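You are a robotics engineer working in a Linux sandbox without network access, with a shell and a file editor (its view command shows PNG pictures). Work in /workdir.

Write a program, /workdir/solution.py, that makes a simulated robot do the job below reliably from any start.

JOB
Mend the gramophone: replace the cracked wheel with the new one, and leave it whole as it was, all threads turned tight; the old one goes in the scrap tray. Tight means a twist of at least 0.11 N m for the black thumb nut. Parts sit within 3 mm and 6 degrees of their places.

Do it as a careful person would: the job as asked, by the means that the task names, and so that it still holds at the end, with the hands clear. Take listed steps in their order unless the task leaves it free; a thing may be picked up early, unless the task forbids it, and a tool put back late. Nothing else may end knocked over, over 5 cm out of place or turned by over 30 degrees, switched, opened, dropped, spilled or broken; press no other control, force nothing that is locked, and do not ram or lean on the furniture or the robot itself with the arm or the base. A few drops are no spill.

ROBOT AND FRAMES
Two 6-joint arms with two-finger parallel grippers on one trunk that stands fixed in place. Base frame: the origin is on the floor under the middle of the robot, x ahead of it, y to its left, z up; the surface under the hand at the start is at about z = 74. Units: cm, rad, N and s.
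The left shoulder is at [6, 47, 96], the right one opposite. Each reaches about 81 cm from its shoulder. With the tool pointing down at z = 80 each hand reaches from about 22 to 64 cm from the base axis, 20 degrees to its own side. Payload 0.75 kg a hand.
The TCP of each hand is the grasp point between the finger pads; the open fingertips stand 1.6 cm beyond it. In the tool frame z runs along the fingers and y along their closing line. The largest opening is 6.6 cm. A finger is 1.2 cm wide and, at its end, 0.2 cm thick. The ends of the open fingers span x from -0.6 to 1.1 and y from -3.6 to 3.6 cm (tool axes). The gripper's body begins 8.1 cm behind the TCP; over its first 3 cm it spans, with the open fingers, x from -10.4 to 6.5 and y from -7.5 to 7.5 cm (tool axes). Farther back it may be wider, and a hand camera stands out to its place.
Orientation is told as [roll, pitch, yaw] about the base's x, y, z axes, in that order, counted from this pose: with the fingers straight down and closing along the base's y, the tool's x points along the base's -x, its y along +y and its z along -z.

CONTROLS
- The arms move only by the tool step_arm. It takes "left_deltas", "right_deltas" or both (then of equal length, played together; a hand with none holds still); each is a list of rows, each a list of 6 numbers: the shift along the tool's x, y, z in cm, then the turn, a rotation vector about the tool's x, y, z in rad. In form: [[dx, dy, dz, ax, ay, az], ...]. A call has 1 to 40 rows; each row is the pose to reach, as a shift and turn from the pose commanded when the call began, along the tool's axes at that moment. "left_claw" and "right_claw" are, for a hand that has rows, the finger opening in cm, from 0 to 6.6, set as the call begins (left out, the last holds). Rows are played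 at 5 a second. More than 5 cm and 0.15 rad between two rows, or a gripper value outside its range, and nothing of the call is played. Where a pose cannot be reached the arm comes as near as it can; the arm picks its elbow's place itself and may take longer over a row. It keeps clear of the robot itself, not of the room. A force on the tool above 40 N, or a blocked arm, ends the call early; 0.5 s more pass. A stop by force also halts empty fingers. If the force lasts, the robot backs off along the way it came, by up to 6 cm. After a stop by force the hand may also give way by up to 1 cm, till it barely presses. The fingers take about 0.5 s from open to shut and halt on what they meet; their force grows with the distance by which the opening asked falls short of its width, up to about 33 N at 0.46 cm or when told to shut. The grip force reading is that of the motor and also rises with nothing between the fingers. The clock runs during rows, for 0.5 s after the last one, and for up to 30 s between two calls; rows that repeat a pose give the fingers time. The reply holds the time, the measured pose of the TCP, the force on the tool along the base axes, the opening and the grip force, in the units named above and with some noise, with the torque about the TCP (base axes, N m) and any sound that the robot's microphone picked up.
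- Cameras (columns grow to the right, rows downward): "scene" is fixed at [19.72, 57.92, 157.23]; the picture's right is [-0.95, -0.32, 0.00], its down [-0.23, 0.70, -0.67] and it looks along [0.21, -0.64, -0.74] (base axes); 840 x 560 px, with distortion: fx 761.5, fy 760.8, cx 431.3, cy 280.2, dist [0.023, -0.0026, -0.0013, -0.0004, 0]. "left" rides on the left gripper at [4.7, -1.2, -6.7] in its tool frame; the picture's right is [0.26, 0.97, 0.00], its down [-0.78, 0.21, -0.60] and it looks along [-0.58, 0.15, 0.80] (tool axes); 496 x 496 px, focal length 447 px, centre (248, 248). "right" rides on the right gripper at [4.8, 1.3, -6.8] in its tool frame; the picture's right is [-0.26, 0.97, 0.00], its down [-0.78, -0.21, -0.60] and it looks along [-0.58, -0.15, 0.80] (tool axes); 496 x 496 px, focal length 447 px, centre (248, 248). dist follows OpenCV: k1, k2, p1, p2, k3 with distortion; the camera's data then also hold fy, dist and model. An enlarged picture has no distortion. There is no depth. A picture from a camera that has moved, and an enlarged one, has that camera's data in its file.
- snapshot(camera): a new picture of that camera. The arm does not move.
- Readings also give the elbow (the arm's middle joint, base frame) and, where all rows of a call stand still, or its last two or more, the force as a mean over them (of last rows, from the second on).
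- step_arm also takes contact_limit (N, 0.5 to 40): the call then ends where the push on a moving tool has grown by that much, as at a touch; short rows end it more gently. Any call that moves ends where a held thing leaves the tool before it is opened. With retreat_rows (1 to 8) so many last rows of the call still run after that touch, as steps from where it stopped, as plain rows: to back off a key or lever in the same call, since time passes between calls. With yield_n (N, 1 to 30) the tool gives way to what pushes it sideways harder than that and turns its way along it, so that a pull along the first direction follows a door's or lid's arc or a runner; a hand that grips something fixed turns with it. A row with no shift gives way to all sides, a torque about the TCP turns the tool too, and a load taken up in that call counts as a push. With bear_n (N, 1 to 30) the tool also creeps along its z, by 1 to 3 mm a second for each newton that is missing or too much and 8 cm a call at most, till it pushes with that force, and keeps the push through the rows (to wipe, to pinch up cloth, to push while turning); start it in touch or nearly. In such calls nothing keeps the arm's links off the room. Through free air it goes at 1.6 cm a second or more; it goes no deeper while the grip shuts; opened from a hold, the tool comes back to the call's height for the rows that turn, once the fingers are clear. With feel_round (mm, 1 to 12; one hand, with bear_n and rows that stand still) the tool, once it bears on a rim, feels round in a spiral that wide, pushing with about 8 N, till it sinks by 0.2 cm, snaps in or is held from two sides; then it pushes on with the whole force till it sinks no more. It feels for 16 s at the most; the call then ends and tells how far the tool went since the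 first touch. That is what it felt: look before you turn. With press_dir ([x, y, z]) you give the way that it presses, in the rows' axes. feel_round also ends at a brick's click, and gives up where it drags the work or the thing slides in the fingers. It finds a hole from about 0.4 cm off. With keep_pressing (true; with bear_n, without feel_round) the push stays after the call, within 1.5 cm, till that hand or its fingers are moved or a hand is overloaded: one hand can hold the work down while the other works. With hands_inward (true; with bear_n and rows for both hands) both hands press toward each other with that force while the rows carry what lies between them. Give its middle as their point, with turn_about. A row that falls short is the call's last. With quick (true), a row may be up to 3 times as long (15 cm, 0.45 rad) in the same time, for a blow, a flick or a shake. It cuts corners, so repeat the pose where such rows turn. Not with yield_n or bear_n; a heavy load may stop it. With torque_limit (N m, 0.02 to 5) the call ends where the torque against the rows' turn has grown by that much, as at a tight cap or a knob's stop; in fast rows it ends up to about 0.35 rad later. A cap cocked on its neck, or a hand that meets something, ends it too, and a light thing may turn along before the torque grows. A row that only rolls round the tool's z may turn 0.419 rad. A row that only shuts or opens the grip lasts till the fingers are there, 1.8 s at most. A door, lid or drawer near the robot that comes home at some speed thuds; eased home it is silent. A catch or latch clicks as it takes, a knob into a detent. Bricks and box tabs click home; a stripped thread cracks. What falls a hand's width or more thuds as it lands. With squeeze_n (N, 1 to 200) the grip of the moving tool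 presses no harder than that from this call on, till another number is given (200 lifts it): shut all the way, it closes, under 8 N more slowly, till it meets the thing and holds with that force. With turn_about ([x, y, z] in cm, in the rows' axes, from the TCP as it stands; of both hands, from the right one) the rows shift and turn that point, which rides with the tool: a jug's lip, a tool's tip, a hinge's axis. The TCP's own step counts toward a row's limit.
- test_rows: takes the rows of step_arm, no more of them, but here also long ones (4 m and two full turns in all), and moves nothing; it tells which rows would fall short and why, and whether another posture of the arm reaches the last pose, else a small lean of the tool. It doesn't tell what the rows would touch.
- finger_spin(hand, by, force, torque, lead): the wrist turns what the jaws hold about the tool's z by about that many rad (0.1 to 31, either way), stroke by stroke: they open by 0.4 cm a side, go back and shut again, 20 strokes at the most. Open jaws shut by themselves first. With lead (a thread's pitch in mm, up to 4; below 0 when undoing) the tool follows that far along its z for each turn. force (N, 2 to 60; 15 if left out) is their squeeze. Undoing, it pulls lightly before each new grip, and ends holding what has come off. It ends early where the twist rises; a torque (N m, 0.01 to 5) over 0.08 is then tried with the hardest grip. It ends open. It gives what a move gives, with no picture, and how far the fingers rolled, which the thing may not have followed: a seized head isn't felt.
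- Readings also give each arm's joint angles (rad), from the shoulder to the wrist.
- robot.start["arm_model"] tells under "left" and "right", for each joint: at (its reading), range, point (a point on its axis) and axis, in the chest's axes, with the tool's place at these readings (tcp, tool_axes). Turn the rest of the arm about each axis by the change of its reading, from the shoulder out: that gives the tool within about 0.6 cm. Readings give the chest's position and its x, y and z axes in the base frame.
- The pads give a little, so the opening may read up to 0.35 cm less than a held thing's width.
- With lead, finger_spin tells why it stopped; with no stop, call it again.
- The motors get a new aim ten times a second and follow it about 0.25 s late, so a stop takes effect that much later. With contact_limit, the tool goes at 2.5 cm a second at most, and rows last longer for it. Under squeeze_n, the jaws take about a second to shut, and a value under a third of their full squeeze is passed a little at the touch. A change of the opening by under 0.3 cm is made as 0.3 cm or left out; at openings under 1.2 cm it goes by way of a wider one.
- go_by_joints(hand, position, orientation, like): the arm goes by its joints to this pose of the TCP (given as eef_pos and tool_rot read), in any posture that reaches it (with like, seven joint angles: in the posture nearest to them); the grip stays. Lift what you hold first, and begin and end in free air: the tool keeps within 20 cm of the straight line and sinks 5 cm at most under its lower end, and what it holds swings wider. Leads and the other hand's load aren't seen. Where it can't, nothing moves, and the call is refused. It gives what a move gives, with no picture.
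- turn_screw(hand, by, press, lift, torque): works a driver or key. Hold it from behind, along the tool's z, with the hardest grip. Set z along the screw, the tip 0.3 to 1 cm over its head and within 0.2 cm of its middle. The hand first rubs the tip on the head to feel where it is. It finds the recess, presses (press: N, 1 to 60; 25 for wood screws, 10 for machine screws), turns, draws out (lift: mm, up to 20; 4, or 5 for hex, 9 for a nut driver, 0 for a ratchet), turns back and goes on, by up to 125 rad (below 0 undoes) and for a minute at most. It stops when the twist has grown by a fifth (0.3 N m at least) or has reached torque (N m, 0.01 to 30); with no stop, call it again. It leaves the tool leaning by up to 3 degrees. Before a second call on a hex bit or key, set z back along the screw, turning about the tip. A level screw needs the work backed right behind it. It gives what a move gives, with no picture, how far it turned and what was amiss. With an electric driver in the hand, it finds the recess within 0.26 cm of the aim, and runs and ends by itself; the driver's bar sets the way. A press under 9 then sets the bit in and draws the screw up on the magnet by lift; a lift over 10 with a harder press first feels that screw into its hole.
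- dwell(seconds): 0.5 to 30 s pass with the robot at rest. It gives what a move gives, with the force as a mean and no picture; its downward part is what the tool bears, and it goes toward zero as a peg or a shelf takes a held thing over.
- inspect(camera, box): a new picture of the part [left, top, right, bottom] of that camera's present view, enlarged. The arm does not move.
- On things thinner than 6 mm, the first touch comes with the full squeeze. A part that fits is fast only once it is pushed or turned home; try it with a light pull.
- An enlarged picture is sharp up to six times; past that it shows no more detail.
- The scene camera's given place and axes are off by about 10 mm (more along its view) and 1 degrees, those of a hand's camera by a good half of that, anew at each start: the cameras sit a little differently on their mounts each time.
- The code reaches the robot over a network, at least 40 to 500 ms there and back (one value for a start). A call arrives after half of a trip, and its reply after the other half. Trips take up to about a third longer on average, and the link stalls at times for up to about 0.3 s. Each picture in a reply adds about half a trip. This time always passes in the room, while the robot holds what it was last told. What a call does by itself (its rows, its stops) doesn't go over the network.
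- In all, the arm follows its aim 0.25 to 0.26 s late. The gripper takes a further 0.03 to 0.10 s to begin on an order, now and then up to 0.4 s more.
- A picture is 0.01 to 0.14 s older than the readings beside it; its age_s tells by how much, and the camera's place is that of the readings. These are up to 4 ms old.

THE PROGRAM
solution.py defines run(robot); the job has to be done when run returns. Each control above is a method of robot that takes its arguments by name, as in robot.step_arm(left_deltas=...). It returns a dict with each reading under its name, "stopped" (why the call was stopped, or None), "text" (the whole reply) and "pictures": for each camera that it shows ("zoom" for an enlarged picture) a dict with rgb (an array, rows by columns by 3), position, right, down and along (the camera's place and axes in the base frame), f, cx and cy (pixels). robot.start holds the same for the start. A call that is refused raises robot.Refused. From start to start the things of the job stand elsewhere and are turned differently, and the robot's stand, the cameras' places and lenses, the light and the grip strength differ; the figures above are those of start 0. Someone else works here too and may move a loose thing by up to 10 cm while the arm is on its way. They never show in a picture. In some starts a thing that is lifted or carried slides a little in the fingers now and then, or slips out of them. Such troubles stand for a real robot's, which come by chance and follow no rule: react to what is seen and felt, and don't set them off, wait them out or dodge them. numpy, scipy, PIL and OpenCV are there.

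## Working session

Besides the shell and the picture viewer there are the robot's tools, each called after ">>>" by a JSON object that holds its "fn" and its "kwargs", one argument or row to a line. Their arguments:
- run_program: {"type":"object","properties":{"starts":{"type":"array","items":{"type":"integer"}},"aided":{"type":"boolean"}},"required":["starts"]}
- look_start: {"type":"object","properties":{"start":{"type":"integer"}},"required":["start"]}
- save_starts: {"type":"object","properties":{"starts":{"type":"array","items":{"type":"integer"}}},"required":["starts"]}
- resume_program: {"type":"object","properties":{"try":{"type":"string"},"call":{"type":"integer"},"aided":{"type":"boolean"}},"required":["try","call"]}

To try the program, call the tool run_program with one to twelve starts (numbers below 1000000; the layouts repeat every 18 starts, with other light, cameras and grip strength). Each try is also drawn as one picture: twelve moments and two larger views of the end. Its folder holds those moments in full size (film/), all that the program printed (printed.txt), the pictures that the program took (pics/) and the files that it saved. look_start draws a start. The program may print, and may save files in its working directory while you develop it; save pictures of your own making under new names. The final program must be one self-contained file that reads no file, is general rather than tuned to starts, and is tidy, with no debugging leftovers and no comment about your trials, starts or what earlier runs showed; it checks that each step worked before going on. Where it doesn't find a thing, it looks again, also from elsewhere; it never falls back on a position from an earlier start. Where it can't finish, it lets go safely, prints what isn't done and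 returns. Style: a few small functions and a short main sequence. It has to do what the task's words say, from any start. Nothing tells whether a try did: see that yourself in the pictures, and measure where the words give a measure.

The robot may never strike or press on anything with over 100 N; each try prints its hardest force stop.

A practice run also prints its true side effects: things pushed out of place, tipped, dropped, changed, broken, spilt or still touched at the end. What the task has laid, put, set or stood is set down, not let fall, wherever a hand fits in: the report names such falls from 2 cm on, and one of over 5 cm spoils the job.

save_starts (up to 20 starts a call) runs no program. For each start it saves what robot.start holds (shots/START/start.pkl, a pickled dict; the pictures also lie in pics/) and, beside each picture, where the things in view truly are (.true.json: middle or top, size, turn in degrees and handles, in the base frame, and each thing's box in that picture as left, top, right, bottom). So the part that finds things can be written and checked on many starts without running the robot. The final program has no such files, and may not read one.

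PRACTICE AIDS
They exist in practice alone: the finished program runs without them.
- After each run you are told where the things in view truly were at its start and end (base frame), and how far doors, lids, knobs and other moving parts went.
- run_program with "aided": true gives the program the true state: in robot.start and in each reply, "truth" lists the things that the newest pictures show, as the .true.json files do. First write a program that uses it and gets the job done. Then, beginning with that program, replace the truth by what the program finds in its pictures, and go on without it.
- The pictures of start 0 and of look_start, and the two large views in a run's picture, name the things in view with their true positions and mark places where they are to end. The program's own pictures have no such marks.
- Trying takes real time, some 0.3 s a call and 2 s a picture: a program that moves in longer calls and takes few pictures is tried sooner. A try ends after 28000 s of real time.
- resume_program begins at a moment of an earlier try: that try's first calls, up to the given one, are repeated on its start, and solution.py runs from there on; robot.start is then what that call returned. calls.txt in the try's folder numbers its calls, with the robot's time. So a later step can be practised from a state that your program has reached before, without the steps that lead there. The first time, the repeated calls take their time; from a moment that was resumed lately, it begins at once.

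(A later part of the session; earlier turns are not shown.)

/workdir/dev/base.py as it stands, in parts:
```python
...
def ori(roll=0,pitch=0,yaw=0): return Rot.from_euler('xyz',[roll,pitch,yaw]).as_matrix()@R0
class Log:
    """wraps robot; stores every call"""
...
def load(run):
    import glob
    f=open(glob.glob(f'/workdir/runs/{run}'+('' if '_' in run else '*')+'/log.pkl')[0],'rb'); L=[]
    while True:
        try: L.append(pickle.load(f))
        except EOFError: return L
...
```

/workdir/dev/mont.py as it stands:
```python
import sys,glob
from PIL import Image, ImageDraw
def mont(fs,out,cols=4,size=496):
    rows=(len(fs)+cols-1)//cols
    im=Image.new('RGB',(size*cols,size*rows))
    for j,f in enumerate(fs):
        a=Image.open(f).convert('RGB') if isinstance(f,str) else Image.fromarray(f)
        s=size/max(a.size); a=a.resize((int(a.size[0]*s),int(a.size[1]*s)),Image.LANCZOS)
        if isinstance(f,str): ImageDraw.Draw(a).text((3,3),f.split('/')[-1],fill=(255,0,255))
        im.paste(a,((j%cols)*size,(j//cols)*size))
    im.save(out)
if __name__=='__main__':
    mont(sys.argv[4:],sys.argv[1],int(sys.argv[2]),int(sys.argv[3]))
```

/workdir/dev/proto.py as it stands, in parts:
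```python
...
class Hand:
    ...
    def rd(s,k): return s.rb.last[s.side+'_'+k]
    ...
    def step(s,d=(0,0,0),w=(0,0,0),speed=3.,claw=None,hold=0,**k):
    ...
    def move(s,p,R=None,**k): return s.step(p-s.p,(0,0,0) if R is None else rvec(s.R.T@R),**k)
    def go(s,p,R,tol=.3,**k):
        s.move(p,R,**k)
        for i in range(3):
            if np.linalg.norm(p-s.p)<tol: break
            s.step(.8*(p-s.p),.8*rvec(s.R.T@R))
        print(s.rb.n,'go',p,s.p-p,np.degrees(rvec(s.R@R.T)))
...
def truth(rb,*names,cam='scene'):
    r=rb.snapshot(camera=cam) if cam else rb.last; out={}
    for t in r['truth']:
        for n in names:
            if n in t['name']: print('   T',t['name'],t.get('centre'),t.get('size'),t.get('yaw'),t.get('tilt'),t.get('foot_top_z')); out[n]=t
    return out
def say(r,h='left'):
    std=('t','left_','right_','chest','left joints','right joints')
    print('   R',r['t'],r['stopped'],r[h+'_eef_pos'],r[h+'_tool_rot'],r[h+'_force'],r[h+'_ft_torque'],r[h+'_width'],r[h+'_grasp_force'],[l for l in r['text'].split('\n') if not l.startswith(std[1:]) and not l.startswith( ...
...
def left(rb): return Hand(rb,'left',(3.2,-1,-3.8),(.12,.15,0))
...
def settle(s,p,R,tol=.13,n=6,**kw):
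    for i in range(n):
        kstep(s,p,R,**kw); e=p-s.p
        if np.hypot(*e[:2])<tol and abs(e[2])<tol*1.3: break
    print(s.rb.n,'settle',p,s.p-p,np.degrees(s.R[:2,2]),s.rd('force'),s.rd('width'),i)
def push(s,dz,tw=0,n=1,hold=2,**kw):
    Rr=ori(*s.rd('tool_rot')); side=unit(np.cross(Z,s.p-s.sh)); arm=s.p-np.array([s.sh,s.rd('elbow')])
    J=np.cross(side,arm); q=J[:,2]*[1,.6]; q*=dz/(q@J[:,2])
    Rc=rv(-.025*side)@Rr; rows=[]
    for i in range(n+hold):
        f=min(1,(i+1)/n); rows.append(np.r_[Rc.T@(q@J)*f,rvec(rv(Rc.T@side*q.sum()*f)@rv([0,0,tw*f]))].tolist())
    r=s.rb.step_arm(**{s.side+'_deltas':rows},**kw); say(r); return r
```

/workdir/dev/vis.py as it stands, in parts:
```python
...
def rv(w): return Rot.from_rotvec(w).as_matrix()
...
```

```bash
cd /workdir && cat > solution.py <<'E'
import sys; sys.path.insert(0,'/workdir/dev')
from proto import *
def run(robot):
    rb=Log(robot); L=left(rb); L.shift=np.array([.0,.1,0]); A=ori(0,0,-.9); W=np.array([39.6,14.4,0])
    push(L,3.2,n=3); t=truth(rb,'cap','portable',cam=None)
    for a in (.05,.1,.15):
      for ax in (3,4):
        for sg in (1,-1):
            rows=np.zeros((3,6)); rows[:,ax]=a*sg*.99
            r=rb.step_arm(left_deltas=rows.tolist()); say(r); t=truth(rb,'cap','portable',cam=None)
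            if t['cap']['centre'][2]>82.6 or L.rd('width')<1: return
            r=rb.step_arm(left_deltas=(-rows).tolist())
E
python3 - <<'E'
import sys; sys.path.insert(0,'/workdir/dev')
from base import *
for i,(n,k,r) in enumerate(load('012')):
    if 'heard' in r.get('text','') or i in(17,18,33,34,35): print(i,n,np.array(k.get('left_deltas',[])),r['text'][:900])
E
```

```text
17 step_arm [[-0.008 -0.016 -0.299  0.     0.     0.   ]
 [-0.008 -0.016 -0.299  0.     0.     0.   ]
 [-0.008 -0.016 -0.299  0.     0.     0.   ]] t: 198.9
left_eef_pos: [38.91, 14.68, 83.2]
left_tool_rot: [-0.056, 0.011, -0.843]
left_force: [1.3, -0.8, -20.0]
left_mean force: [0.69, -1.54, -19.9]
left_ft_torque: [-0.19, -0.16, -0.01]
left_width: 1.37
left_grasp_force: 32.8
left_joint angles: [0.754, 0.546, 0.0, 1.562, 0.063, 1.049, -0.12]
left_elbow: [21.09, 32.78, 118.5]
right_eef_pos: [26.86, -10.57, 105.63]
right_tool_rot: [-0.017, 0.012, 0.004]
right_force: [0.2, 1.0, 0.6]
right_mean force: [0.32, 0.12, 0.16]
right_ft_torque: [0.03, -0.04, 0.01]
right_width: 6.61
right_grasp_force: 0.1
right_joint angles: [1.049, 0.223, 0.0, 1.292, 0.002, 1.648, 1.045]
right_elbow: [12.2, -36.22, 123.89]
left joints allow a turn about the tool's z of: [2.793, -3.142]
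chest position: [0.03, 0.01, 95.99]
chest axes: [[1.0, 0.0, -0.0003], [0.0, 1.0, 0.0], [0.0003, 0.0, 1.0]]
18 step_arm [[-0.539  0.242 -1.883 -0.004 -0.029 -0.007]
 [-0.804  0.262 -3.149 -0.006 -0.044 -0.009]
 [-1.069  0.281 -4.415 -0.008 -0.058 -0.012]
 [-1.069  0.281 -4.415 -0.008 -0.058 -0.012]
 [-0.795  0.059 -3.798 -0.007 -0.043 -0.008]] t: 200.6
left_eef_pos: [40.17, 13.92, 88.97]
left_tool_rot: [-0.046, -0.066, -0.831]
left_force: [0.3, -0.3, 0.9]
left_ft_torque: [0.03, 0.08, 0.0]
left_width: 0.0
left_grasp_force: 25.9
left_joint angles: [0.749, 0.457, 0.0, 1.504, 0.056, 1.119, -0.108]
left_elbow: [19.59, 34.4, 120.29]
right_eef_pos: [26.86, -10.56, 105.63]
right_tool_rot: [-0.017, 0.012, 0.004]
right_force: [-0.1, 1.0, 0.8]
right_ft_torque: [0.03, -0.02, -0.02]
right_width: 6.61
right_grasp_force: 0.1
right_joint angles: [1.049, 0.223, 0.0, 1.292, 0.002, 1.648, 1.045]
right_elbow: [12.2, -36.22, 123.89]
left joints allow a turn about the tool's z of: [2.967, -3.142]
chest position: [-0.0, 0.01, 95.99]
chest axes: [[1.0, 0.0, 0.0], [0.0, 1.0, 0.0], [0.0, 0.0, 1.0]]
stopped in row 4 (left hand): the held thing left the tool; the commanded pose is now the measured one
33 inspect [] 6.27 times; it has an f, cx and cy of its own
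34 step_arm [[0. 0. 0. 0. 0. 0.]] t: 218.3
left_eef_pos: [39.48, 14.14, 81.81]
left_tool_rot: [-0.046, -0.028, -0.84]
left_force: [-0.2, -2.0, -0.5]
left_mean force: [0.91, -1.69, -0.01]
left_ft_torque: [-0.02, -0.03, -0.02]
left_width: 4.9
left_grasp_force: 33.0
left_joint angles: [0.756, 0.571, 0.0, 1.574, 0.058, 0.974, -0.117]
left_elbow: [21.4, 32.51, 118.01]
right_eef_pos: [26.86, -10.57, 105.63]
right_tool_rot: [-0.017, 0.012, 0.004]
right_force: [0.9, 0.4, 0.9]
right_mean force: [0.23, 0.28, 0.21]
right_ft_torque: [0.0, -0.04, -0.01]
right_width: 6.61
right_grasp_force: 0.1
right_joint angles: [1.049, 0.223, 0.0, 1.292, 0.002, 1.648, 1.045]
right_elbow: [12.2, -36.22, 123.89]
left joints allow a turn about the tool's z of: [2.793, -3.142]
chest position: [-0.0, 0.01, 95.99]
chest axes: [[1.0, 0.0, 0.0], [0.0, 1.0, 0.0], [0.0, 0.0, 1.0]]
35 snapshot [] taken
36 step_arm [[-0.343  0.244 -1.251 -0.001 -0.016 -0.006]
 [-0.369  0.255 -1.89  -0.    -0.017 -0.007]
 [-0.395  0.267 -2.529  0.    -0.017 -0.008]
 [-0.42   0.278 -3.167  0.001 -0.018 -0.01 ]
 [-0.446  0.289 -3.806  0.002 -0.019 -0.011]
 [-0.446  0.289 -3.806  0.002 -0.019 -0.011]
 [-0.13   0.056 -3.193  0.003 -0.004 -0.007]] t: 220.4
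left_eef_pos: [39.6, 14.71, 84.67]
left_tool_rot: [-0.049, -0.016, -0.829]
left_force: [0.0, 0.0, -2.0]
left_ft_torque: [-0.09, -0.06, 0.01]
left_width: 4.87
left_grasp_force: 33.0
left_joint angles: [0.744, 0.52, 0.0, 1.553, 0.058, 1.058, -0.115]
left_elbow: [20.8, 33.4, 119.1]
right_eef_pos: [26.86, -10.57, 105.63]
right_tool_rot: [-0.017, 0.012, 0.004]
right_force: [1.0, 0.4, 0.6]
right_ft_torque: [0.07, -0.06, 0.04]
right_width: 6.61
right_grasp_force: 0.1
right_joint angles: [1.049, 0.223, 0.0, 1.292, 0.002, 1.648, 1.045]
right_elbow: [12.2, -36.22, 123.89]
left joints allow a turn about the tool's z of: [2.793, -3.142]
chest position: [-0.0, 0.01, 95.99]
chest axes: [[1.0, 0.0, 0.0], [0.0, 1.0, 0.0], [0.0, 0.0, 1.0]]
heard: pop
```

>>> {"fn": "resume_program", "kwargs": {
  "try": "012_start12",
  "call": 135,
  "aided": true
}}

```text
start 12: the program ran to its end; ended at 197 s after 6 calls; force stops 0; side effects: gram keeper is still touched; picture: runs/015_start12/film.png
truly, at the start (base frame, cm): new wheel middle [34.2, -11.2, 75.2], turned -18.0 degrees; gramophone platter middle [43.5, 10.5, 82.6], turned -90.0 degrees; brass spacer middle [43.5, 10.5, 85.2], turned -90.0 degrees; black thumb nut middle [43.5, 10.5, 86.7], turned -90.0 degrees; scrap tray inside top [48.4, -18.4, 74.4], turned -100.0 degrees; spares board middle [33.5, -17.0, 74.4], turned -89.0 degrees; red portable gramophone middle [43.5, 8.0, 80.4], turned -90.0 degrees; scrap tray middle [48.4, -18.4, 75.5], turned -100.0 degrees
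truly, at the end (base frame, cm): new wheel middle [34.2, -11.2, 75.2], turned -18.0 degrees; gramophone platter middle [45.3, 32.7, 76.0], turned -91.0 degrees; white retaining cap middle [40.0, 14.1, 82.9], turned -86.0 degrees; cracked wheel middle [40.0, 14.1, 81.8], turned -87.0 degrees; scrap tray inside top [48.4, -18.4, 74.4], turned -100.0 degrees; red portable gramophone middle [43.8, 7.8, 81.0], turned -91.0 degrees; gramophone leaflet middle [69.7, 14.5, 87.3], turned -100.0 degrees; spares board middle [33.5, -17.0, 74.4], turned -89.0 degrees; scrap tray middle [48.4, -18.4, 75.5], turned -100.0 degrees
   R 191.0 None [39.54, 14.27, 83.27] [-0.049, -0.024, -0.839] [-4.2, 4.9, -18.5] [-0.04, -0.05, -0.02] 1.37 33.2 []
   T white retaining cap [39.7, 14.4, 82.1] [1.5, 1.5, 1.2] -90.0 0 [81.4, 82.7]
   T red portable gramophone [43.5, 8.1, 80.4] [27.0, 22.0, 12.8] -90.0 0 [74.0, 86.9]
   R 192.2 None [39.55, 14.19, 83.36] [-0.098, -0.029, -0.836] [-3.3, 3.2, -17.0] [0.16, -0.08, 0.09] 1.4 33.0 []
   T white retaining cap [39.6, 14.3, 82.1] [1.5, 1.5, 1.2] -90.0 1 [81.5, 82.7]
   T red portable gramophone [43.4, 8.0, 80.5] [27.0, 22.0, 12.8] -90.0 0 [74.0, 86.9]
   R 194.5 None [39.94, 14.48, 83.27] [-0.001, -0.028, -0.829] [2.0, 0.3, -16.9] [0.08, 0.22, -0.01] 1.4 32.9 []
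   T white retaining cap [40.1, 14.6, 82.0] [1.5, 1.5, 1.2] -87.0 1 [81.4, 82.6]
   T red portable gramophone [43.8, 8.2, 80.4] [27.0, 22.0, 12.8] -91.0 0 [74.0, 86.8]
   R 196.9 None [39.91, 13.95, 84.32] [-0.049, -0.018, -0.833] [-6.0, 4.5, -17.6] [-0.01, -0.11, 0.03] 1.37 32.6 []
   T white retaining cap [40.0, 14.1, 82.9] [1.5, 1.5, 1.2] -86.0 2 [82.3, 83.6]
   T red portable gramophone [43.8, 7.8, 81.0] [27.0, 22.0, 12.8] -91.0 3 [73.9, 88.1]
```

```bash
cd /workdir && cat > solution.py <<'E'
import sys; sys.path.insert(0,'/workdir/dev')
from proto import *
def run(robot):
    rb=Log(robot); L=left(rb); L.shift=np.array([.0,.1,0]); A=ori(0,0,-.9); W=np.array([39.6,14.4,0])
    R=Hand(rb,'right')
    P=np.array([35.2,3.5,81.2]); yaw=np.arctan2(P[1]+47,P[0]-6)
    B=ori(0,-.8,yaw)@rv([0,0,np.pi/2]); print(B)
    if B[0,0]<0: B=ori(0,-.8,yaw)@rv([0,0,-np.pi/2])
    R.go(P+[-5,-10,12],B,claw=0); rb.snapshot(camera='scene')
    R.go(P+[0,0,2],B); rb.snapshot(camera='scene'); rb.snapshot(camera='right')
    for i in range(8):
        r=push(R,-1); say(r,'right')
        if r['right_force'][2]>20: break
    truth(rb,'cap','portable')
    for i in range(12):
        r=push(L,.5); say(r,'right'); t=truth(rb,'cap','portable',cam=None)
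        if 'pop' in r['text'] or L.rd('width')<1: break
    rb.snapshot(camera='scene'); rb.snapshot(camera='right')
E
```

```text
(no output)
```

>>> {"fn": "resume_program", "kwargs": {
  "try": "012_start12",
  "call": 135,
  "aided": true
}}

```text
start 12: the program ran to its end; ended at 219 s after 28 calls; force stops 0; side effects: gram case is still touched; gram keeper is still touched; picture: runs/016_start12/film.png
truly, at the start (base frame, cm): new wheel middle [34.2, -11.2, 75.2], turned -18.0 degrees; gramophone platter middle [43.5, 10.5, 82.6], turned -90.0 degrees; brass spacer middle [43.5, 10.5, 85.2], turned -90.0 degrees; black thumb nut middle [43.5, 10.5, 86.7], turned -90.0 degrees; scrap tray inside top [48.4, -18.4, 74.4], turned -100.0 degrees; spares board middle [33.5, -17.0, 74.4], turned -89.0 degrees; red portable gramophone middle [43.5, 8.0, 80.4], turned -90.0 degrees; scrap tray middle [48.4, -18.4, 75.5], turned -100.0 degrees
truly, at the end (base frame, cm): new wheel middle [34.2, -11.2, 75.2], turned -18.0 degrees; gramophone platter middle [45.3, 32.7, 76.0], turned -91.0 degrees; white retaining cap middle [41.1, 12.9, 86.4], turned -88.0 degrees; cracked wheel middle [39.6, 14.4, 80.8], turned -86.0 degrees; red portable gramophone middle [43.4, 8.1, 80.4], turned -90.0 degrees; spares board middle [33.5, -17.0, 74.4], turned -89.0 degrees; scrap tray middle [48.4, -18.4, 75.5], turned -100.0 degrees; gramophone leaflet middle [69.7, 14.5, 87.3], turned -100.0 degrees; small yellow t-shirt middle [51.0, 54.2, 77.0], its own corners (two of the hem, then the upper outer ends) [[45.6, 52.6, 74.1], [46.9, 58.8, 74.1], [49.2, 63.7, 74.1], [55.5, 52.4, 74.1]], the middle of its top edge [49.8, 59.3, 77.3],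 21% lying open
1.5, 1.5, 1.2] -90.0 1 [81.3, 82.6]
   T red portable gramophone [43.4, 8.1, 80.4] [27.0, 22.0, 12.8] -90.0 0 [74.0, 86.7]
   R 212.6 None [39.5, 14.3, 83.15] [-0.051, -0.025, -0.831] [0.3, 0.1, -13.0] [0.11, 0.0, 0.04] 1.37 33.3 []
   R 212.6 None [35.06, 3.28, 81.0] [-0.777, -0.005, 2.616] [-1.8, -6.9, 24.4] [0.1, 0.05, 0.03] 0.0 25.9 []
   T white retaining cap [39.6, 14.4, 82.0] [1.5, 1.5, 1.2] -90.0 1 [81.3, 82.6]
   T red portable gramophone [43.4, 8.1, 80.4] [27.0, 22.0, 12.8] -90.0 0 [74.0, 86.7]
   R 213.7 None [39.5, 14.29, 83.15] [-0.051, -0.025, -0.831] [-1.0, 1.1, -14.4] [-0.07, -0.03, 0.0] 1.37 33.0 []
   R 213.7 None [35.06, 3.28, 81.0] [-0.777, -0.005, 2.616] [-1.9, -7.4, 23.5] [0.1, 0.05, 0.02] 0.0 25.8 []
   T white retaining cap [39.6, 14.4, 82.0] [1.5, 1.5, 1.2] -90.0 1 [81.3, 82.6]
   T red portable gramophone [43.4, 8.1, 80.4] [27.0, 22.0, 12.8] -90.0 0 [74.0, 86.7]
   R 214.9 None [39.5, 14.29, 83.16] [-0.051, -0.025, -0.831] [-2.5, 1.8, -19.7] [-0.12, -0.06, -0.02] 1.37 33.4 []
   R 214.9 None [35.06, 3.29, 81.01] [-0.777, -0.005, 2.616] [-3.3, -6.2, 23.8] [0.06, 0.08, 0.03] 0.0 25.6 []
   T white retaining cap [39.6, 14.4, 82.0] [1.5, 1.5, 1.2] -89.0 1 [81.3, 82.6]
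   T red portable gramophone [43.4, 8.1, 80.4] [27.0, 22.0, 12.8] -90.0 0 [74.0, 86.8]
   R 216.1 None [39.52, 14.29, 83.18] [-0.052, -0.024, -0.829] [2.9, -1.0, -18.2] [-0.03, 0.01, 0.03] 1.37 33.0 []
   R 216.1 None [35.06, 3.28, 81.01] [-0.777, -0.005, 2.616] [-2.4, -7.4, 23.7] [0.07, 0.0, -0.01] 0.0 25.4 []
   T white retaining cap [39.6, 14.4, 82.0] [1.5, 1.5, 1.2] -88.0 1 [81.3, 82.6]
   T red portable gramophone [43.4, 8.1, 80.4] [27.0, 22.0, 12.8] -90.0 0 [74.0, 86.7]
   R 217.2 None [39.51, 14.3, 83.19] [-0.052, -0.025, -0.834] [1.2, -1.0, -19.2] [-0.05, -0.05, 0.11] 1.37 33.1 []
   R 217.2 None [35.06, 3.28, 81.01] [-0.777, -0.005, 2.616] [-3.0, -5.6, 23.3] [0.08, 0.06, -0.01] 0.0 25.7 []
   T white retaining cap [39.6, 14.4, 82.0] [1.5, 1.5, 1.2] -88.0 1 [81.3, 82.6]
   T red portable gramophone [43.4, 8.1, 80.4] [27.0, 22.0, 12.8] -90.0 0 [74.0, 86.7]
   R 218.4 None [40.96, 12.96, 87.62] [-0.042, -0.136, -0.834] [0.8, 0.1, -2.5] [0.06, 0.03, -0.02] 1.37 33.4 ['heard: pop']
   R 218.4 None [35.07, 3.29, 81.0] [-0.777, -0.005, 2.614] [-1.8, -5.0, 21.3] [0.09, 0.0, -0.03] 0.0 25.8 ['heard: pop']
   T white retaining cap [41.1, 12.9, 86.4] [1.5, 1.5, 1.2] -88.0 5 [85.7, 87.1]
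   T red portable gramophone [43.4, 8.1, 80.4] [27.0, 22.0, 12.8] -90.0 0 [74.0, 86.7]
```

```bash
cd /workdir && cut -c1-200 runs/016_start12/printed.txt | head -40; python3 dev/mont.py pics/m.png 3 600 runs/016_start12/pics/*.png
```

```text
[[-0.866  0.349  0.359]
 [ 0.501  0.603  0.621]
 [-0.     0.717 -0.697]]
2 go [30.2 -6.5 93.2] [-0.19 -0.08 -0.01] [ 0.379  0.31  -0.25 ]
6 go [35.2  3.5 83.2] [ 0.01  0.1  -0.18] [-0.199  0.114  0.267]
   R 199.6 None [39.49, 14.28, 83.13] [-0.05, -0.024, -0.838] [-0.9, 1.5, 1.3] [0.08, 0.08, -0.01] 1.37 33.1 []
   R 199.6 None [35.15, 3.48, 82.29] [-0.785, -0.004, 2.618] [-2.2, -1.8, 2.3] [0.09, -0.04, 0.0] 0.0 25.9 []
   R 200.8 None [39.49, 14.28, 83.13] [-0.05, -0.024, -0.838] [-1.7, 0.5, 1.1] [0.06, 0.11, -0.05] 1.37 32.6 []
   R 200.8 None [34.97, 3.25, 81.34] [-0.768, -0.003, 2.619] [-1.0, -1.1, 2.4] [-0.01, 0.03, 0.02] 0.0 25.6 []
   R 201.9 None [39.49, 14.28, 83.13] [-0.051, -0.024, -0.84] [-1.3, 1.7, 0.2] [0.05, 0.11, -0.01] 1.37 32.2 []
   R 201.9 None [34.96, 3.19, 81.03] [-0.763, -0.004, 2.621] [0.5, -1.0, 4.9] [-0.06, 0.0, 0.04] 0.0 26.1 []
   R 203.1 None [39.49, 14.28, 83.12] [-0.051, -0.024, -0.84] [-1.7, 1.9, -0.9] [0.12, 0.08, -0.04] 1.37 33.2 []
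   R 203.1 None [34.99, 3.27, 81.05] [-0.771, -0.002, 2.618] [-1.9, -3.3, 11.0] [0.1, -0.04, -0.01] 0.0 25.9 []
   R 204.3 None [39.5, 14.29, 83.12] [-0.051, -0.024, -0.84] [-2.0, 1.8, 0.0] [0.07, 0.01, 0.0] 1.37 33.2 []
   R 204.3 None [35.07, 3.27, 81.01] [-0.775, -0.001, 2.618] [-1.8, -6.0, 17.5] [0.1, 0.05, 0.03] 0.0 25.7 []
   R 205.4 None [39.5, 14.29, 83.12] [-0.049, -0.024, -0.84] [-1.9, 1.2, 0.5] [0.11, -0.02, -0.01] 1.37 32.7 []
   R 205.4 None [35.06, 3.28, 81.01] [-0.777, -0.005, 2.616] [-0.9, -5.8, 21.9] [0.06, -0.01, 0.0] 0.0 25.6 []
   T white retaining cap [39.6, 14.4, 82.0] [1.5, 1.5, 1.2] -90.0 1 [81.3, 82.6]
   T red portable gramophone [43.4, 8.1, 80.4] [27.0, 22.0, 12.8] -90.0 0 [74.0, 86.7]
   R 206.7 None [39.51, 14.29, 83.12] [-0.049, -0.024, -0.84] [-2.1, 3.1, -0.4] [-0.05, -0.06, 0.06] 1.37 33.3 []
   R 206.7 None [35.06, 3.28, 81.0] [-0.777, -0.005, 2.616] [-1.4, -6.2, 21.1] [0.09, 0.02, -0.02] 0.0 25.6 []
   T white retaining cap [39.6, 14.4, 82.0] [1.5, 1.5, 1.2] -90.0 1 [81.3, 82.6]
   T red portable gramophone [43.4, 8.1, 80.4] [27.0, 22.0, 12.8] -90.0 0 [74.0, 86.7]
   R 207.9 None [39.5, 14.29, 83.13] [-0.049, -0.024, -0.84] [-1.7, 1.9, -0.8] [-0.03, -0.09, 0.03] 1.37 33.4 []
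   R 207.9 None [35.06, 3.28, 81.0] [-0.777, -0.005, 2.616] [-2.8, -5.1, 21.8] [0.04, 0.05, 0.03] 0.0 25.5 []
   T white retaining cap [39.6, 14.4, 82.0] [1.5, 1.5, 1.2] -90.0 1 [81.3, 82.6]
   T red portable gramophone [43.4, 8.1, 80.4] [27.0, 22.0, 12.8] -90.0 0 [74.0, 86.7]
   R 209.1 None [39.51, 14.29, 83.13] [-0.049, -0.024, -0.832] [1.4, -0.3, -6.9] [0.07, 0.11, -0.03] 1.37 33.0 []
   R 209.1 None [35.06, 3.28, 81.0] [-0.777, -0.005, 2.616] [-2.3, -7.0, 22.8] [0.16, 0.02, 0.02] 0.0 25.4 []
   T white retaining cap [39.6, 14.4, 82.0] [1.5, 1.5, 1.2] -90.0 1 [81.3, 82.6]
   T red portable gramophone [43.4, 8.1, 80.4] [27.0, 22.0, 12.8] -90.0 0 [74.0, 86.7]
   R 210.2 None [39.5, 14.3, 83.13] [-0.049, -0.024, -0.832] [-2.0, 1.2, -7.3] [-0.03, -0.08, -0.01] 1.37 33.1 []
   R 210.2 None [35.06, 3.28, 81.0] [-0.777, -0.005, 2.616] [-1.8, -6.8, 23.4] [0.09, 0.06, 0.01] 0.0 25.8 []
   T white retaining cap [39.6, 14.4, 82.0] [1.5, 1.5, 1.2] -90.0 1 [81.3, 82.6]
   T red portable gramophone [43.4, 8.1, 80.4] [27.0, 22.0, 12.8] -90.0 0 [74.0, 86.7]
   R 211.4 None [39.5, 14.3, 83.14] [-0.049, -0.024, -0.832] [-2.7, 1.8, -11.5] [-0.07, -0.13, 0.03] 1.37 32.9 []
   R 211.4 None [35.06, 3.28, 81.0] [-0.777, -0.005, 2.616] [-2.5, -7.2, 23.4] [0.09, 0.03, 0.02] 0.0 25.4 []
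   T white retaining cap [39.6, 14.4, 82.0] [1.5, 1.5, 1.2] -90.0 1 [81.3, 82.6]
   T red portable gramophone [43.4, 8.1, 80.4] [27.0, 22.0, 12.8] -90.0 0 [74.0, 86.7]
   R 212.6 None [39.5, 14.3, 83.15] [-0.051, -0.025, -0.831] [0.3, 0.1, -13.0] [0.11, 0.0, 0.04] 1.37 33.3 []
```

View /workdir/pics/m.png

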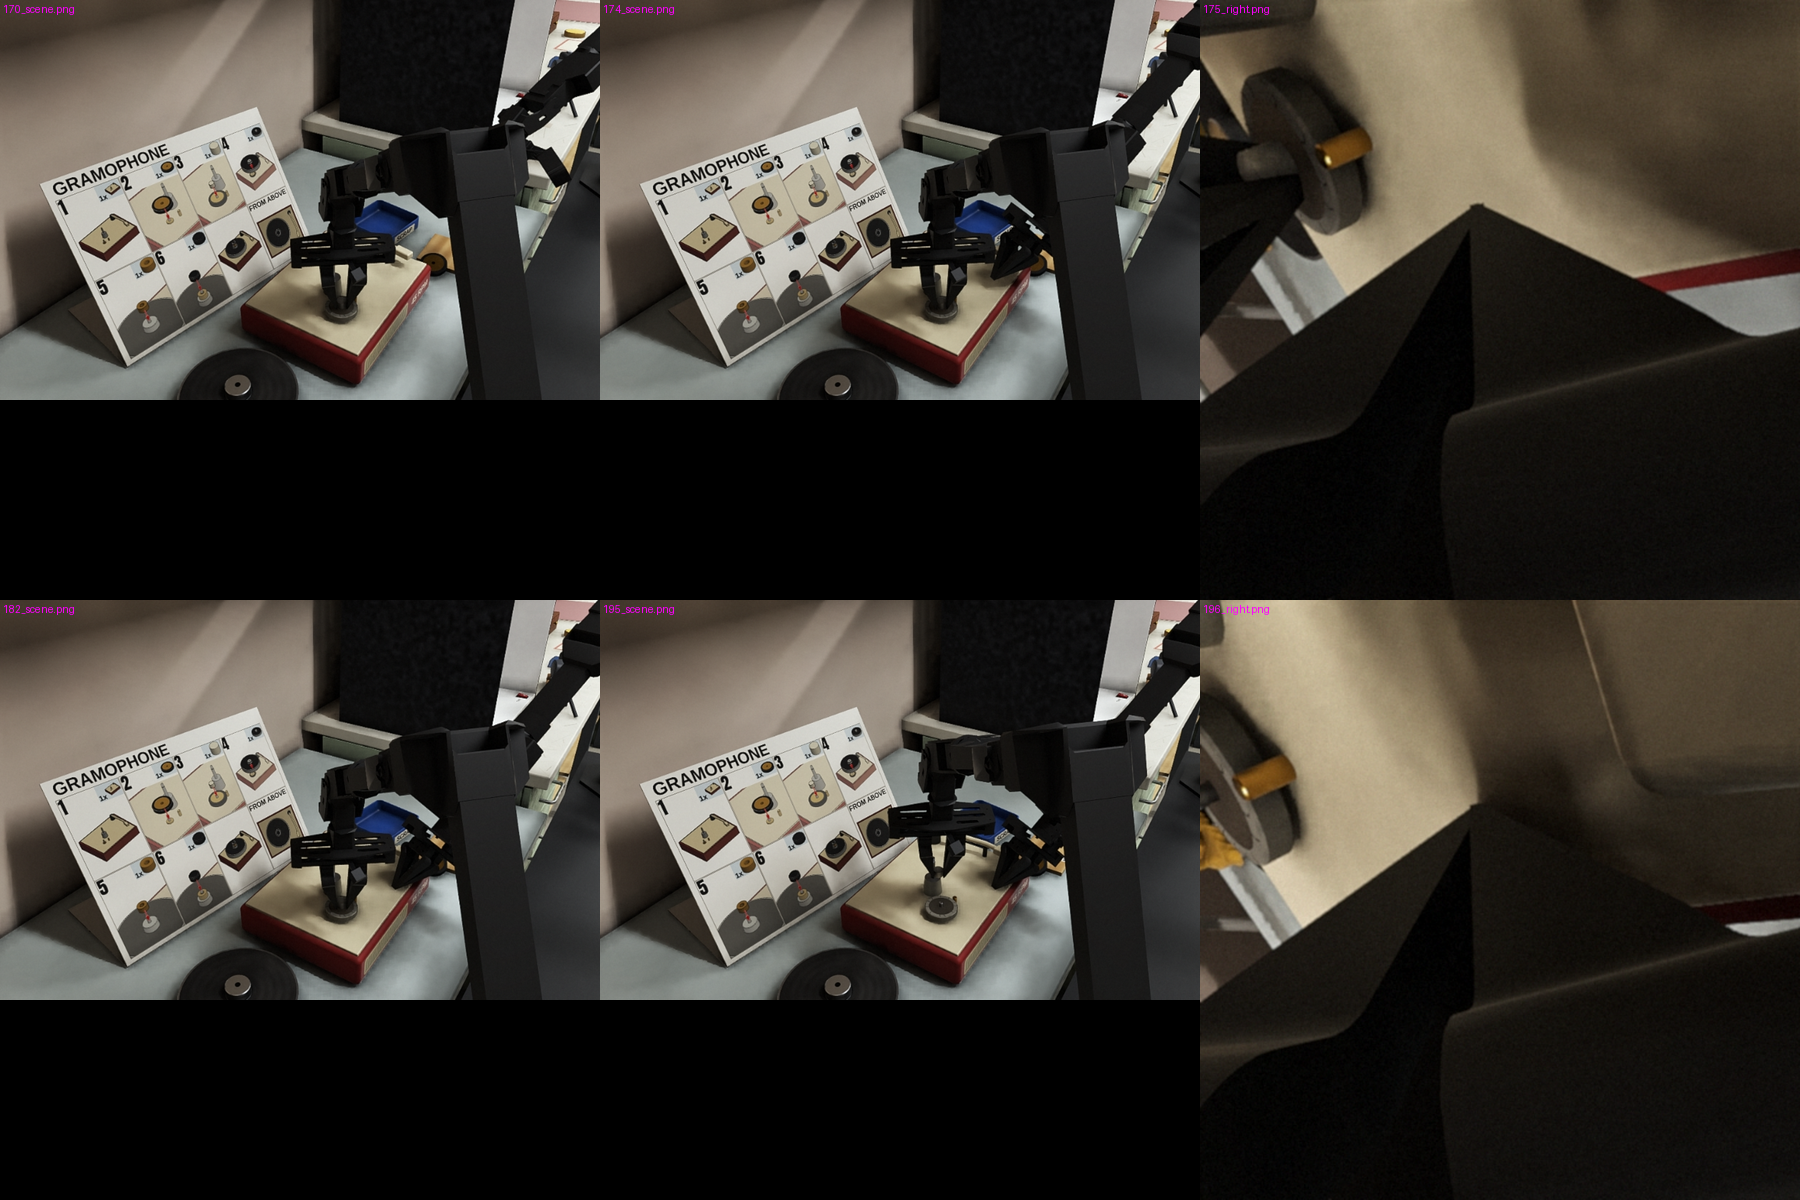

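```bash
cd /workdir && tail -4 runs/016_start12/calls.txt && cat > solution.py <<'E'
import sys; sys.path.insert(0,'/workdir/dev')
from proto import *
def run(robot):
    rb=Log(robot); L=left(rb); L.shift=np.array([.1,.1,0]); A=ori(0,0,-.9); W=np.array([39.6,14.4,0])
    R=Hand(rb,'right')
    R.step([0,0,6]); R.step([-4,-10,10]); R.move(np.array([27,-25,105.]),ori(0,0,.5),claw=6.6)
    settle(L,W+91*Z,A,n=2); rb.snapshot(camera='left')
    C=np.array([28.5,20,0.]); settle(L,C+88*Z,A,n=1); settle(L,C+78*Z,A,n=2); rb.snapshot(camera='left'); settle(L,C+75.7*Z,A,n=2); L.step(claw=3.5)
    settle(L,C+81*Z,A,n=1); truth(rb,'cap',cam='left');  settle(L,C+88*Z,A,n=1); truth(rb,'cap',cam='left')
    settle(L,W+87*Z,A,n=2,claw=6.6); truth(rb,'cracked',cam='left'); settle(L,W+81.9*Z,A); say(L.step(claw=0,hold=2)); truth(rb,'cracked',cam='left')
    settle(L,W+85*Z,A,speed=.7); truth(rb,'cracked','portable',cam='left')
    for off in (0,.1,.2,.3):
        t=truth(rb,'cracked',cam=None)['cracked']['centre']; P=L.p+W-t+[off*.78,off*.62,0]; P[2]=84.3
        settle(L,P,A,tol=.08); truth(rb,'cracked',cam=None)
        for i in range(3): push(L,-1.2,n=3)
        truth(rb,'cracked',cam=None)
        push(L,4,n=5)
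    settle(L,W+92*Z,A,n=2); rb.snapshot(camera='left')
E
```

```text
160 217.2 s step_arm
161 218.4 s step_arm
162 218.4 s snapshot
163 218.5 s snapshot
```

>>> {"fn": "resume_program", "kwargs": {
  "try": "016_start12",
  "call": 157,
  "aided": true
}}

```text
start 12: the program ran to its end; ended at 306 s after 68 calls; force stops 0; side effects: gram worn is still touched; picture: runs/017_start12/film.png
truly, at the start (base frame, cm): new wheel middle [34.2, -11.2, 75.2], turned -18.0 degrees; gramophone platter middle [43.5, 10.5, 82.6], turned -90.0 degrees; brass spacer middle [43.5, 10.5, 85.2], turned -90.0 degrees; black thumb nut middle [43.5, 10.5, 86.7], turned -90.0 degrees; scrap tray inside top [48.4, -18.4, 74.4], turned -100.0 degrees; spares board middle [33.5, -17.0, 74.4], turned -89.0 degrees; red portable gramophone middle [43.5, 8.0, 80.4], turned -90.0 degrees; scrap tray middle [48.4, -18.4, 75.5], turned -100.0 degrees
truly, at the end (base frame, cm): new wheel middle [34.2, -11.2, 75.2], turned -18.0 degrees; gramophone platter middle [45.3, 32.7, 76.0], turned -91.0 degrees; white retaining cap middle [28.4, 19.9, 74.6], turned -84.0 degrees; cracked wheel middle [39.7, 14.6, 91.4], turned -85.0 degrees; scrap tray inside top [48.4, -18.4, 74.4], turned -100.0 degrees; red portable gramophone middle [43.5, 8.1, 80.4], turned -90.0 degrees; gramophone leaflet middle [69.7, 14.5, 87.3], turned -100.0 degrees; spares board middle [33.5, -17.0, 74.4], turned -89.0 degrees; scrap tray middle [48.4, -18.4, 75.5], turned -100.0 degrees
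, 14.2, 83.82] [-0.051, -0.021, -0.829] [-1.5, 1.6, -2.7] [-0.02, -0.09, 0.03] 4.96 33.0 []
   T cracked wheel [39.6, 14.4, 82.8] [5.1, 5.0, 1.0] -85.0 0 [82.2, 83.3]
42 settle [39.718 14.362 84.3  ] [-0.068 -0.002  0.07 ] [0.014 0.027] [-1.4, 0.5, -0.5] 4.96 3
   T cracked wheel [39.6, 14.4, 83.3] [5.1, 5.0, 1.0] -86.0 0 [82.8, 83.8]
   R 270.9 None [39.44, 14.3, 83.75] [-0.051, -0.023, -0.83] [0.0, -0.5, 2.6] [-0.06, -0.01, 0.02] 4.96 33.0 []
   R 272.5 None [39.46, 14.3, 83.54] [-0.051, -0.023, -0.83] [2.2, -1.6, 9.3] [0.03, -0.09, -0.02] 4.96 32.7 []
   R 274.1 None [39.54, 14.27, 83.43] [-0.049, -0.023, -0.831] [-0.3, 0.0, 19.5] [0.0, -0.22, -0.04] 4.96 33.7 []
   T cracked wheel [39.6, 14.4, 82.4] [5.1, 5.0, 1.0] -85.0 0 [81.9, 82.9]
   R 276.0 None [39.48, 14.33, 83.54] [-0.052, -0.017, -0.831] [0.0, 0.5, -3.6] [-0.03, -0.08, 0.01] 4.96 32.8 []
   T cracked wheel [39.5, 14.5, 82.5] [5.1, 5.0, 1.0] -85.0 0 [82.0, 83.0]
51 settle [39.836 14.454 84.3  ] [ 0.044  0.066 -0.03 ] [ 0.079 -0.061] [1.6, 0.1, -0.4] 4.96 4
   T cracked wheel [39.9, 14.6, 83.2] [5.1, 5.0, 1.0] -86.0 1 [82.7, 83.8]
   R 283.4 None [39.52, 14.65, 83.64] [-0.049, -0.019, -0.834] [0.1, 0.4, 1.4] [-0.07, -0.06, 0.0] 4.96 32.3 []
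   R 285.0 None [39.53, 14.65, 83.62] [-0.047, -0.017, -0.834] [-3.2, 3.3, 14.8] [-0.09, -0.04, -0.1] 4.96 33.1 []
   R 286.6 None [39.53, 14.65, 83.6] [-0.047, -0.017, -0.834] [-4.3, 4.1, 25.3] [-0.04, 0.06, -0.06] 4.96 32.6 []
   T cracked wheel [39.6, 14.8, 82.6] [5.1, 5.0, 1.0] -86.0 0 [82.1, 83.1]
   R 288.5 None [39.72, 14.43, 83.77] [-0.049, -0.026, -0.832] [0.8, 0.1, -1.7] [0.07, 0.03, -0.04] 4.96 32.7 []
   T cracked wheel [39.8, 14.6, 82.8] [5.1, 5.0, 1.0] -85.0 1 [82.2, 83.3]
61 settle [39.854 14.516 84.3  ] [ 0.086 -0.146 -0.02 ] [ 0.149 -0.316] [-1.5, 1.9, -1.3] 4.96 5
   T cracked wheel [39.9, 14.4, 83.2] [5.1, 5.0, 1.0] -85.0 1 [82.7, 83.8]
   R 297.1 None [39.72, 14.38, 83.82] [-0.051, -0.025, -0.829] [0.2, -1.1, 1.6] [0.01, 0.07, 0.0] 4.96 32.7 []
   R 298.6 None [39.63, 14.32, 83.46] [-0.052, -0.021, -0.831] [-0.4, -0.2, 9.3] [0.01, 0.03, -0.04] 4.96 33.1 []
   R 300.2 None [39.58, 14.31, 82.43] [-0.051, -0.016, -0.832] [6.2, -7.0, 5.4] [0.07, 0.01, 0.02] 4.96 32.6 []
   T cracked wheel [39.7, 14.4, 81.4] [5.1, 5.0, 1.0] -85.0 0 [80.9, 81.9]
   R 302.2 None [39.65, 14.25, 83.33] [-0.051, -0.012, -0.833] [-3.4, 1.9, -4.6] [-0.04, 0.0, -0.02] 4.96 33.4 []
67 settle [39.6 14.4 92. ] [-0.04  0.05  0.39] [ 0.052 -0.385] [1.8, -2.8, -0.1] 4.96 1
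```

```bash
cd /workdir && cut -c1-200 runs/017_start12/printed.txt | head -40; python3 dev/mont.py pics/m.png 4 496 runs/017_start12/pics/*.png; cat runs/017_start12/calls.txt | sed -n '150,200p' | tr '\n' ';'
```

```text
5 settle [39.6 14.4 91. ] [ 0.1  -0.04  0.56] [ 0.411 -0.302] [0.8, -0.5, 0.4] 1.37 1
7 settle [28.5 20.  88. ] [ 0.06 -0.13  0.66] [ 0.436 -0.143] [1.7, -0.7, 0.0] 1.37 0
9 settle [28.5 20.  78. ] [-0.19  0.23 -0.11] [-0.179  0.089] [0.0, 0.0, -1.2] 1.37 1
12 settle [28.5 20.  75.7] [-0.06  0.03  0.13] [-0.135 -0.242] [-3.7, 2.8, 9.8] 1.37 1
14 settle [28.5 20.  81. ] [ 0.59  0.48 -0.53] [0.054 0.097] [0.1, 0.2, -2.7] 3.47 0
   T white retaining cap [28.4, 19.9, 74.6] [1.5, 1.5, 1.2] -84.0 0 [74.0, 75.2]
16 settle [28.5 20.  88. ] [ 0.29 -0.27 -0.04] [ 0.352 -0.013] [2.2, -2.6, -1.3] 3.47 0
   T white retaining cap [28.4, 19.9, 74.6] [1.5, 1.5, 1.2] -84.0 0 [74.0, 75.2]
19 settle [39.6 14.4 87. ] [ 0.1   0.12 -0.15] [-0.175  0.256] [1.0, -1.1, -1.6] 6.58 1
   T cracked wheel [39.7, 14.4, 80.8] [5.1, 5.0, 1.0] -86.0 0 [80.3, 81.3]
23 settle [39.6 14.4 81.9] [ 0.09  0.04 -0.06] [0.068 0.143] [-0.6, 1.5, -0.9] 6.58 2
   R 247.7 None [39.59, 14.31, 81.84] [-0.047, -0.031, -0.833] [-1.6, 1.7, 0.0] [-0.01, -0.06, 0.02] 4.96 32.8 []
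   T cracked wheel [39.6, 14.4, 80.8] [5.1, 5.0, 1.0] -86.0 0 [80.3, 81.3]
27 settle [39.6 14.4 85. ] [0.09 0.04 0.1 ] [ 0.339 -0.01 ] [1.9, -2.3, -2.6] 4.96 1
   T cracked wheel [39.7, 14.5, 84.1] [5.1, 5.0, 1.0] -85.0 0 [83.5, 84.6]
   T red portable gramophone [43.5, 8.1, 80.4] [27.0, 22.0, 12.8] -90.0 0 [74.0, 86.7]
   T cracked wheel [39.7, 14.5, 84.1] [5.1, 5.0, 1.0] -85.0 0 [83.5, 84.6]
34 settle [39.59 14.34 84.3 ] [ 0.09 -0.1   0.17] [ 0.079 -0.061] [-0.8, 0.5, -0.5] 4.96 5
   T cracked wheel [39.7, 14.3, 83.4] [5.1, 5.0, 1.0] -86.0 0 [82.9, 83.9]
   R 259.6 None [39.52, 14.22, 83.92] [-0.049, -0.023, -0.829] [0.4, 0.3, 1.4] [0.0, 0.0, 0.04] 4.96 32.5 []
   R 261.1 None [39.41, 14.36, 83.62] [-0.049, -0.017, -0.831] [0.6, -0.4, 13.9] [0.08, 0.11, -0.03] 4.96 32.8 []
   R 262.7 None [39.41, 14.37, 83.61] [-0.049, -0.016, -0.831] [-2.3, 1.8, 21.9] [0.02, -0.05, 0.01] 4.96 32.5 []
   T cracked wheel [39.5, 14.5, 82.6] [5.1, 5.0, 1.0] -85.0 1 [82.1, 83.1]
   R 264.7 None [39.54, 14.2, 83.82] [-0.051, -0.021, -0.829] [-1.5, 1.6, -2.7] [-0.02, -0.09, 0.03] 4.96 33.0 []
   T cracked wheel [39.6, 14.4, 82.8] [5.1, 5.0, 1.0] -85.0 0 [82.2, 83.3]
42 settle [39.718 14.362 84.3  ] [-0.068 -0.002  0.07 ] [0.014 0.027] [-1.4, 0.5, -0.5] 4.96 3
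   T cracked wheel [39.6, 14.4, 83.3] [5.1, 5.0, 1.0] -86.0 0 [82.8, 83.8]
   R 270.9 None [39.44, 14.3, 83.75] [-0.051, -0.023, -0.83] [0.0, -0.5, 2.6] [-0.06, -0.01, 0.02] 4.96 33.0 []
   R 272.5 None [39.46, 14.3, 83.54] [-0.051, -0.023, -0.83] [2.2, -1.6, 9.3] [0.03, -0.09, -0.02] 4.96 32.7 []
   R 274.1 None [39.54, 14.27, 83.43] [-0.049, -0.023, -0.831] [-0.3, 0.0, 19.5] [0.0, -0.22, -0.04] 4.96 33.7 []
   T cracked wheel [39.6, 14.4, 82.4] [5.1, 5.0, 1.0] -85.0 0 [81.9, 82.9]
   R 276.0 None [39.48, 14.33, 83.54] [-0.052, -0.017, -0.831] [0.0, 0.5, -3.6] [-0.03, -0.08, 0.01] 4.96 32.8 []
   T cracked wheel [39.5, 14.5, 82.5] [5.1, 5.0, 1.0] -85.0 0 [82.0, 83.0]
51 settle [39.836 14.454 84.3  ] [ 0.044  0.066 -0.03 ] [ 0.079 -0.061] [1.6, 0.1, -0.4] 4.96 4
   T cracked wheel [39.9, 14.6, 83.2] [5.1, 5.0, 1.0] -86.0 1 [82.7, 83.8]
   R 283.4 None [39.52, 14.65, 83.64] [-0.049, -0.019, -0.834] [0.1, 0.4, 1.4] [-0.07, -0.06, 0.0] 4.96 32.3 []
   R 285.0 None [39.53, 14.65, 83.62] [-0.047, -0.017, -0.834] [-3.2, 3.3, 14.8] [-0.09, -0.04, -0.1] 4.96 33.1 []
   R 286.6 None [39.53, 14.65, 83.6] [-0.047, -0.017, -0.834] [-4.3, 4.1, 25.3] [-0.04, 0.06, -0.06] 4.96 32.6 []
   T cracked wheel [39.6, 14.8, 82.6] [5.1, 5.0, 1.0] -86.0 0 [82.1, 83.1]
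   R 288.5 None [39.72, 14.43, 83.77] [-0.049, -0.026, -0.832] [0.8, 0.1, -1.7] [0.07, 0.03, -0.04] 4.96 32.7 []
150 205.5 s snapshot;151 206.7 s step_arm;152 207.9 s step_arm;153 209.1 s step_arm;154 210.2 s step_arm;155 211.4 s step_arm;156 212.6 s step_arm;157 213.7 s step_arm;158 214.7 s step_arm;159 216.2 s step_arm;160 220.0 s step_arm;161 222.2 s step_arm;162 223.8 s step_arm;163 223.8 s snapshot;164 226.6 s step_arm;165 229.2 s step_arm;166 230.4 s step_arm;167 230.4 s snapshot;168 231.8 s step_arm;169 233.0 s step_arm;170 233.9 s step_arm;171 235.7 s step_arm;172 235.8 s snapshot;173 238.0 s step_arm;174 238.0 s snapshot;175 240.8 s step_arm;176 242.0 s step_arm;177 242.1 s snapshot;178 243.9 s step_arm;179 245.0 s step_arm;180 246.3 s step_arm;181 247.7 s step_arm;182 247.7 s snapshot;183 249.7 s step_arm;184 250.9 s step_arm;185 251.0 s snapshot;186 252.2 s step_arm;187 253.3 s step_arm;188 254.5 s step_arm;189 255.7 s step_arm;190 256.8 s step_arm;191 258.0 s step_arm;192 259.6 s step_arm;193 261.1 s step_arm;194 262.7 s step_arm;195 264.7 s step_arm;196 265.8 s step_arm;197 267.0 s step_arm;198 268.2 s step_arm;199 269.3 s step_arm;200 270.9 s step_arm;
```

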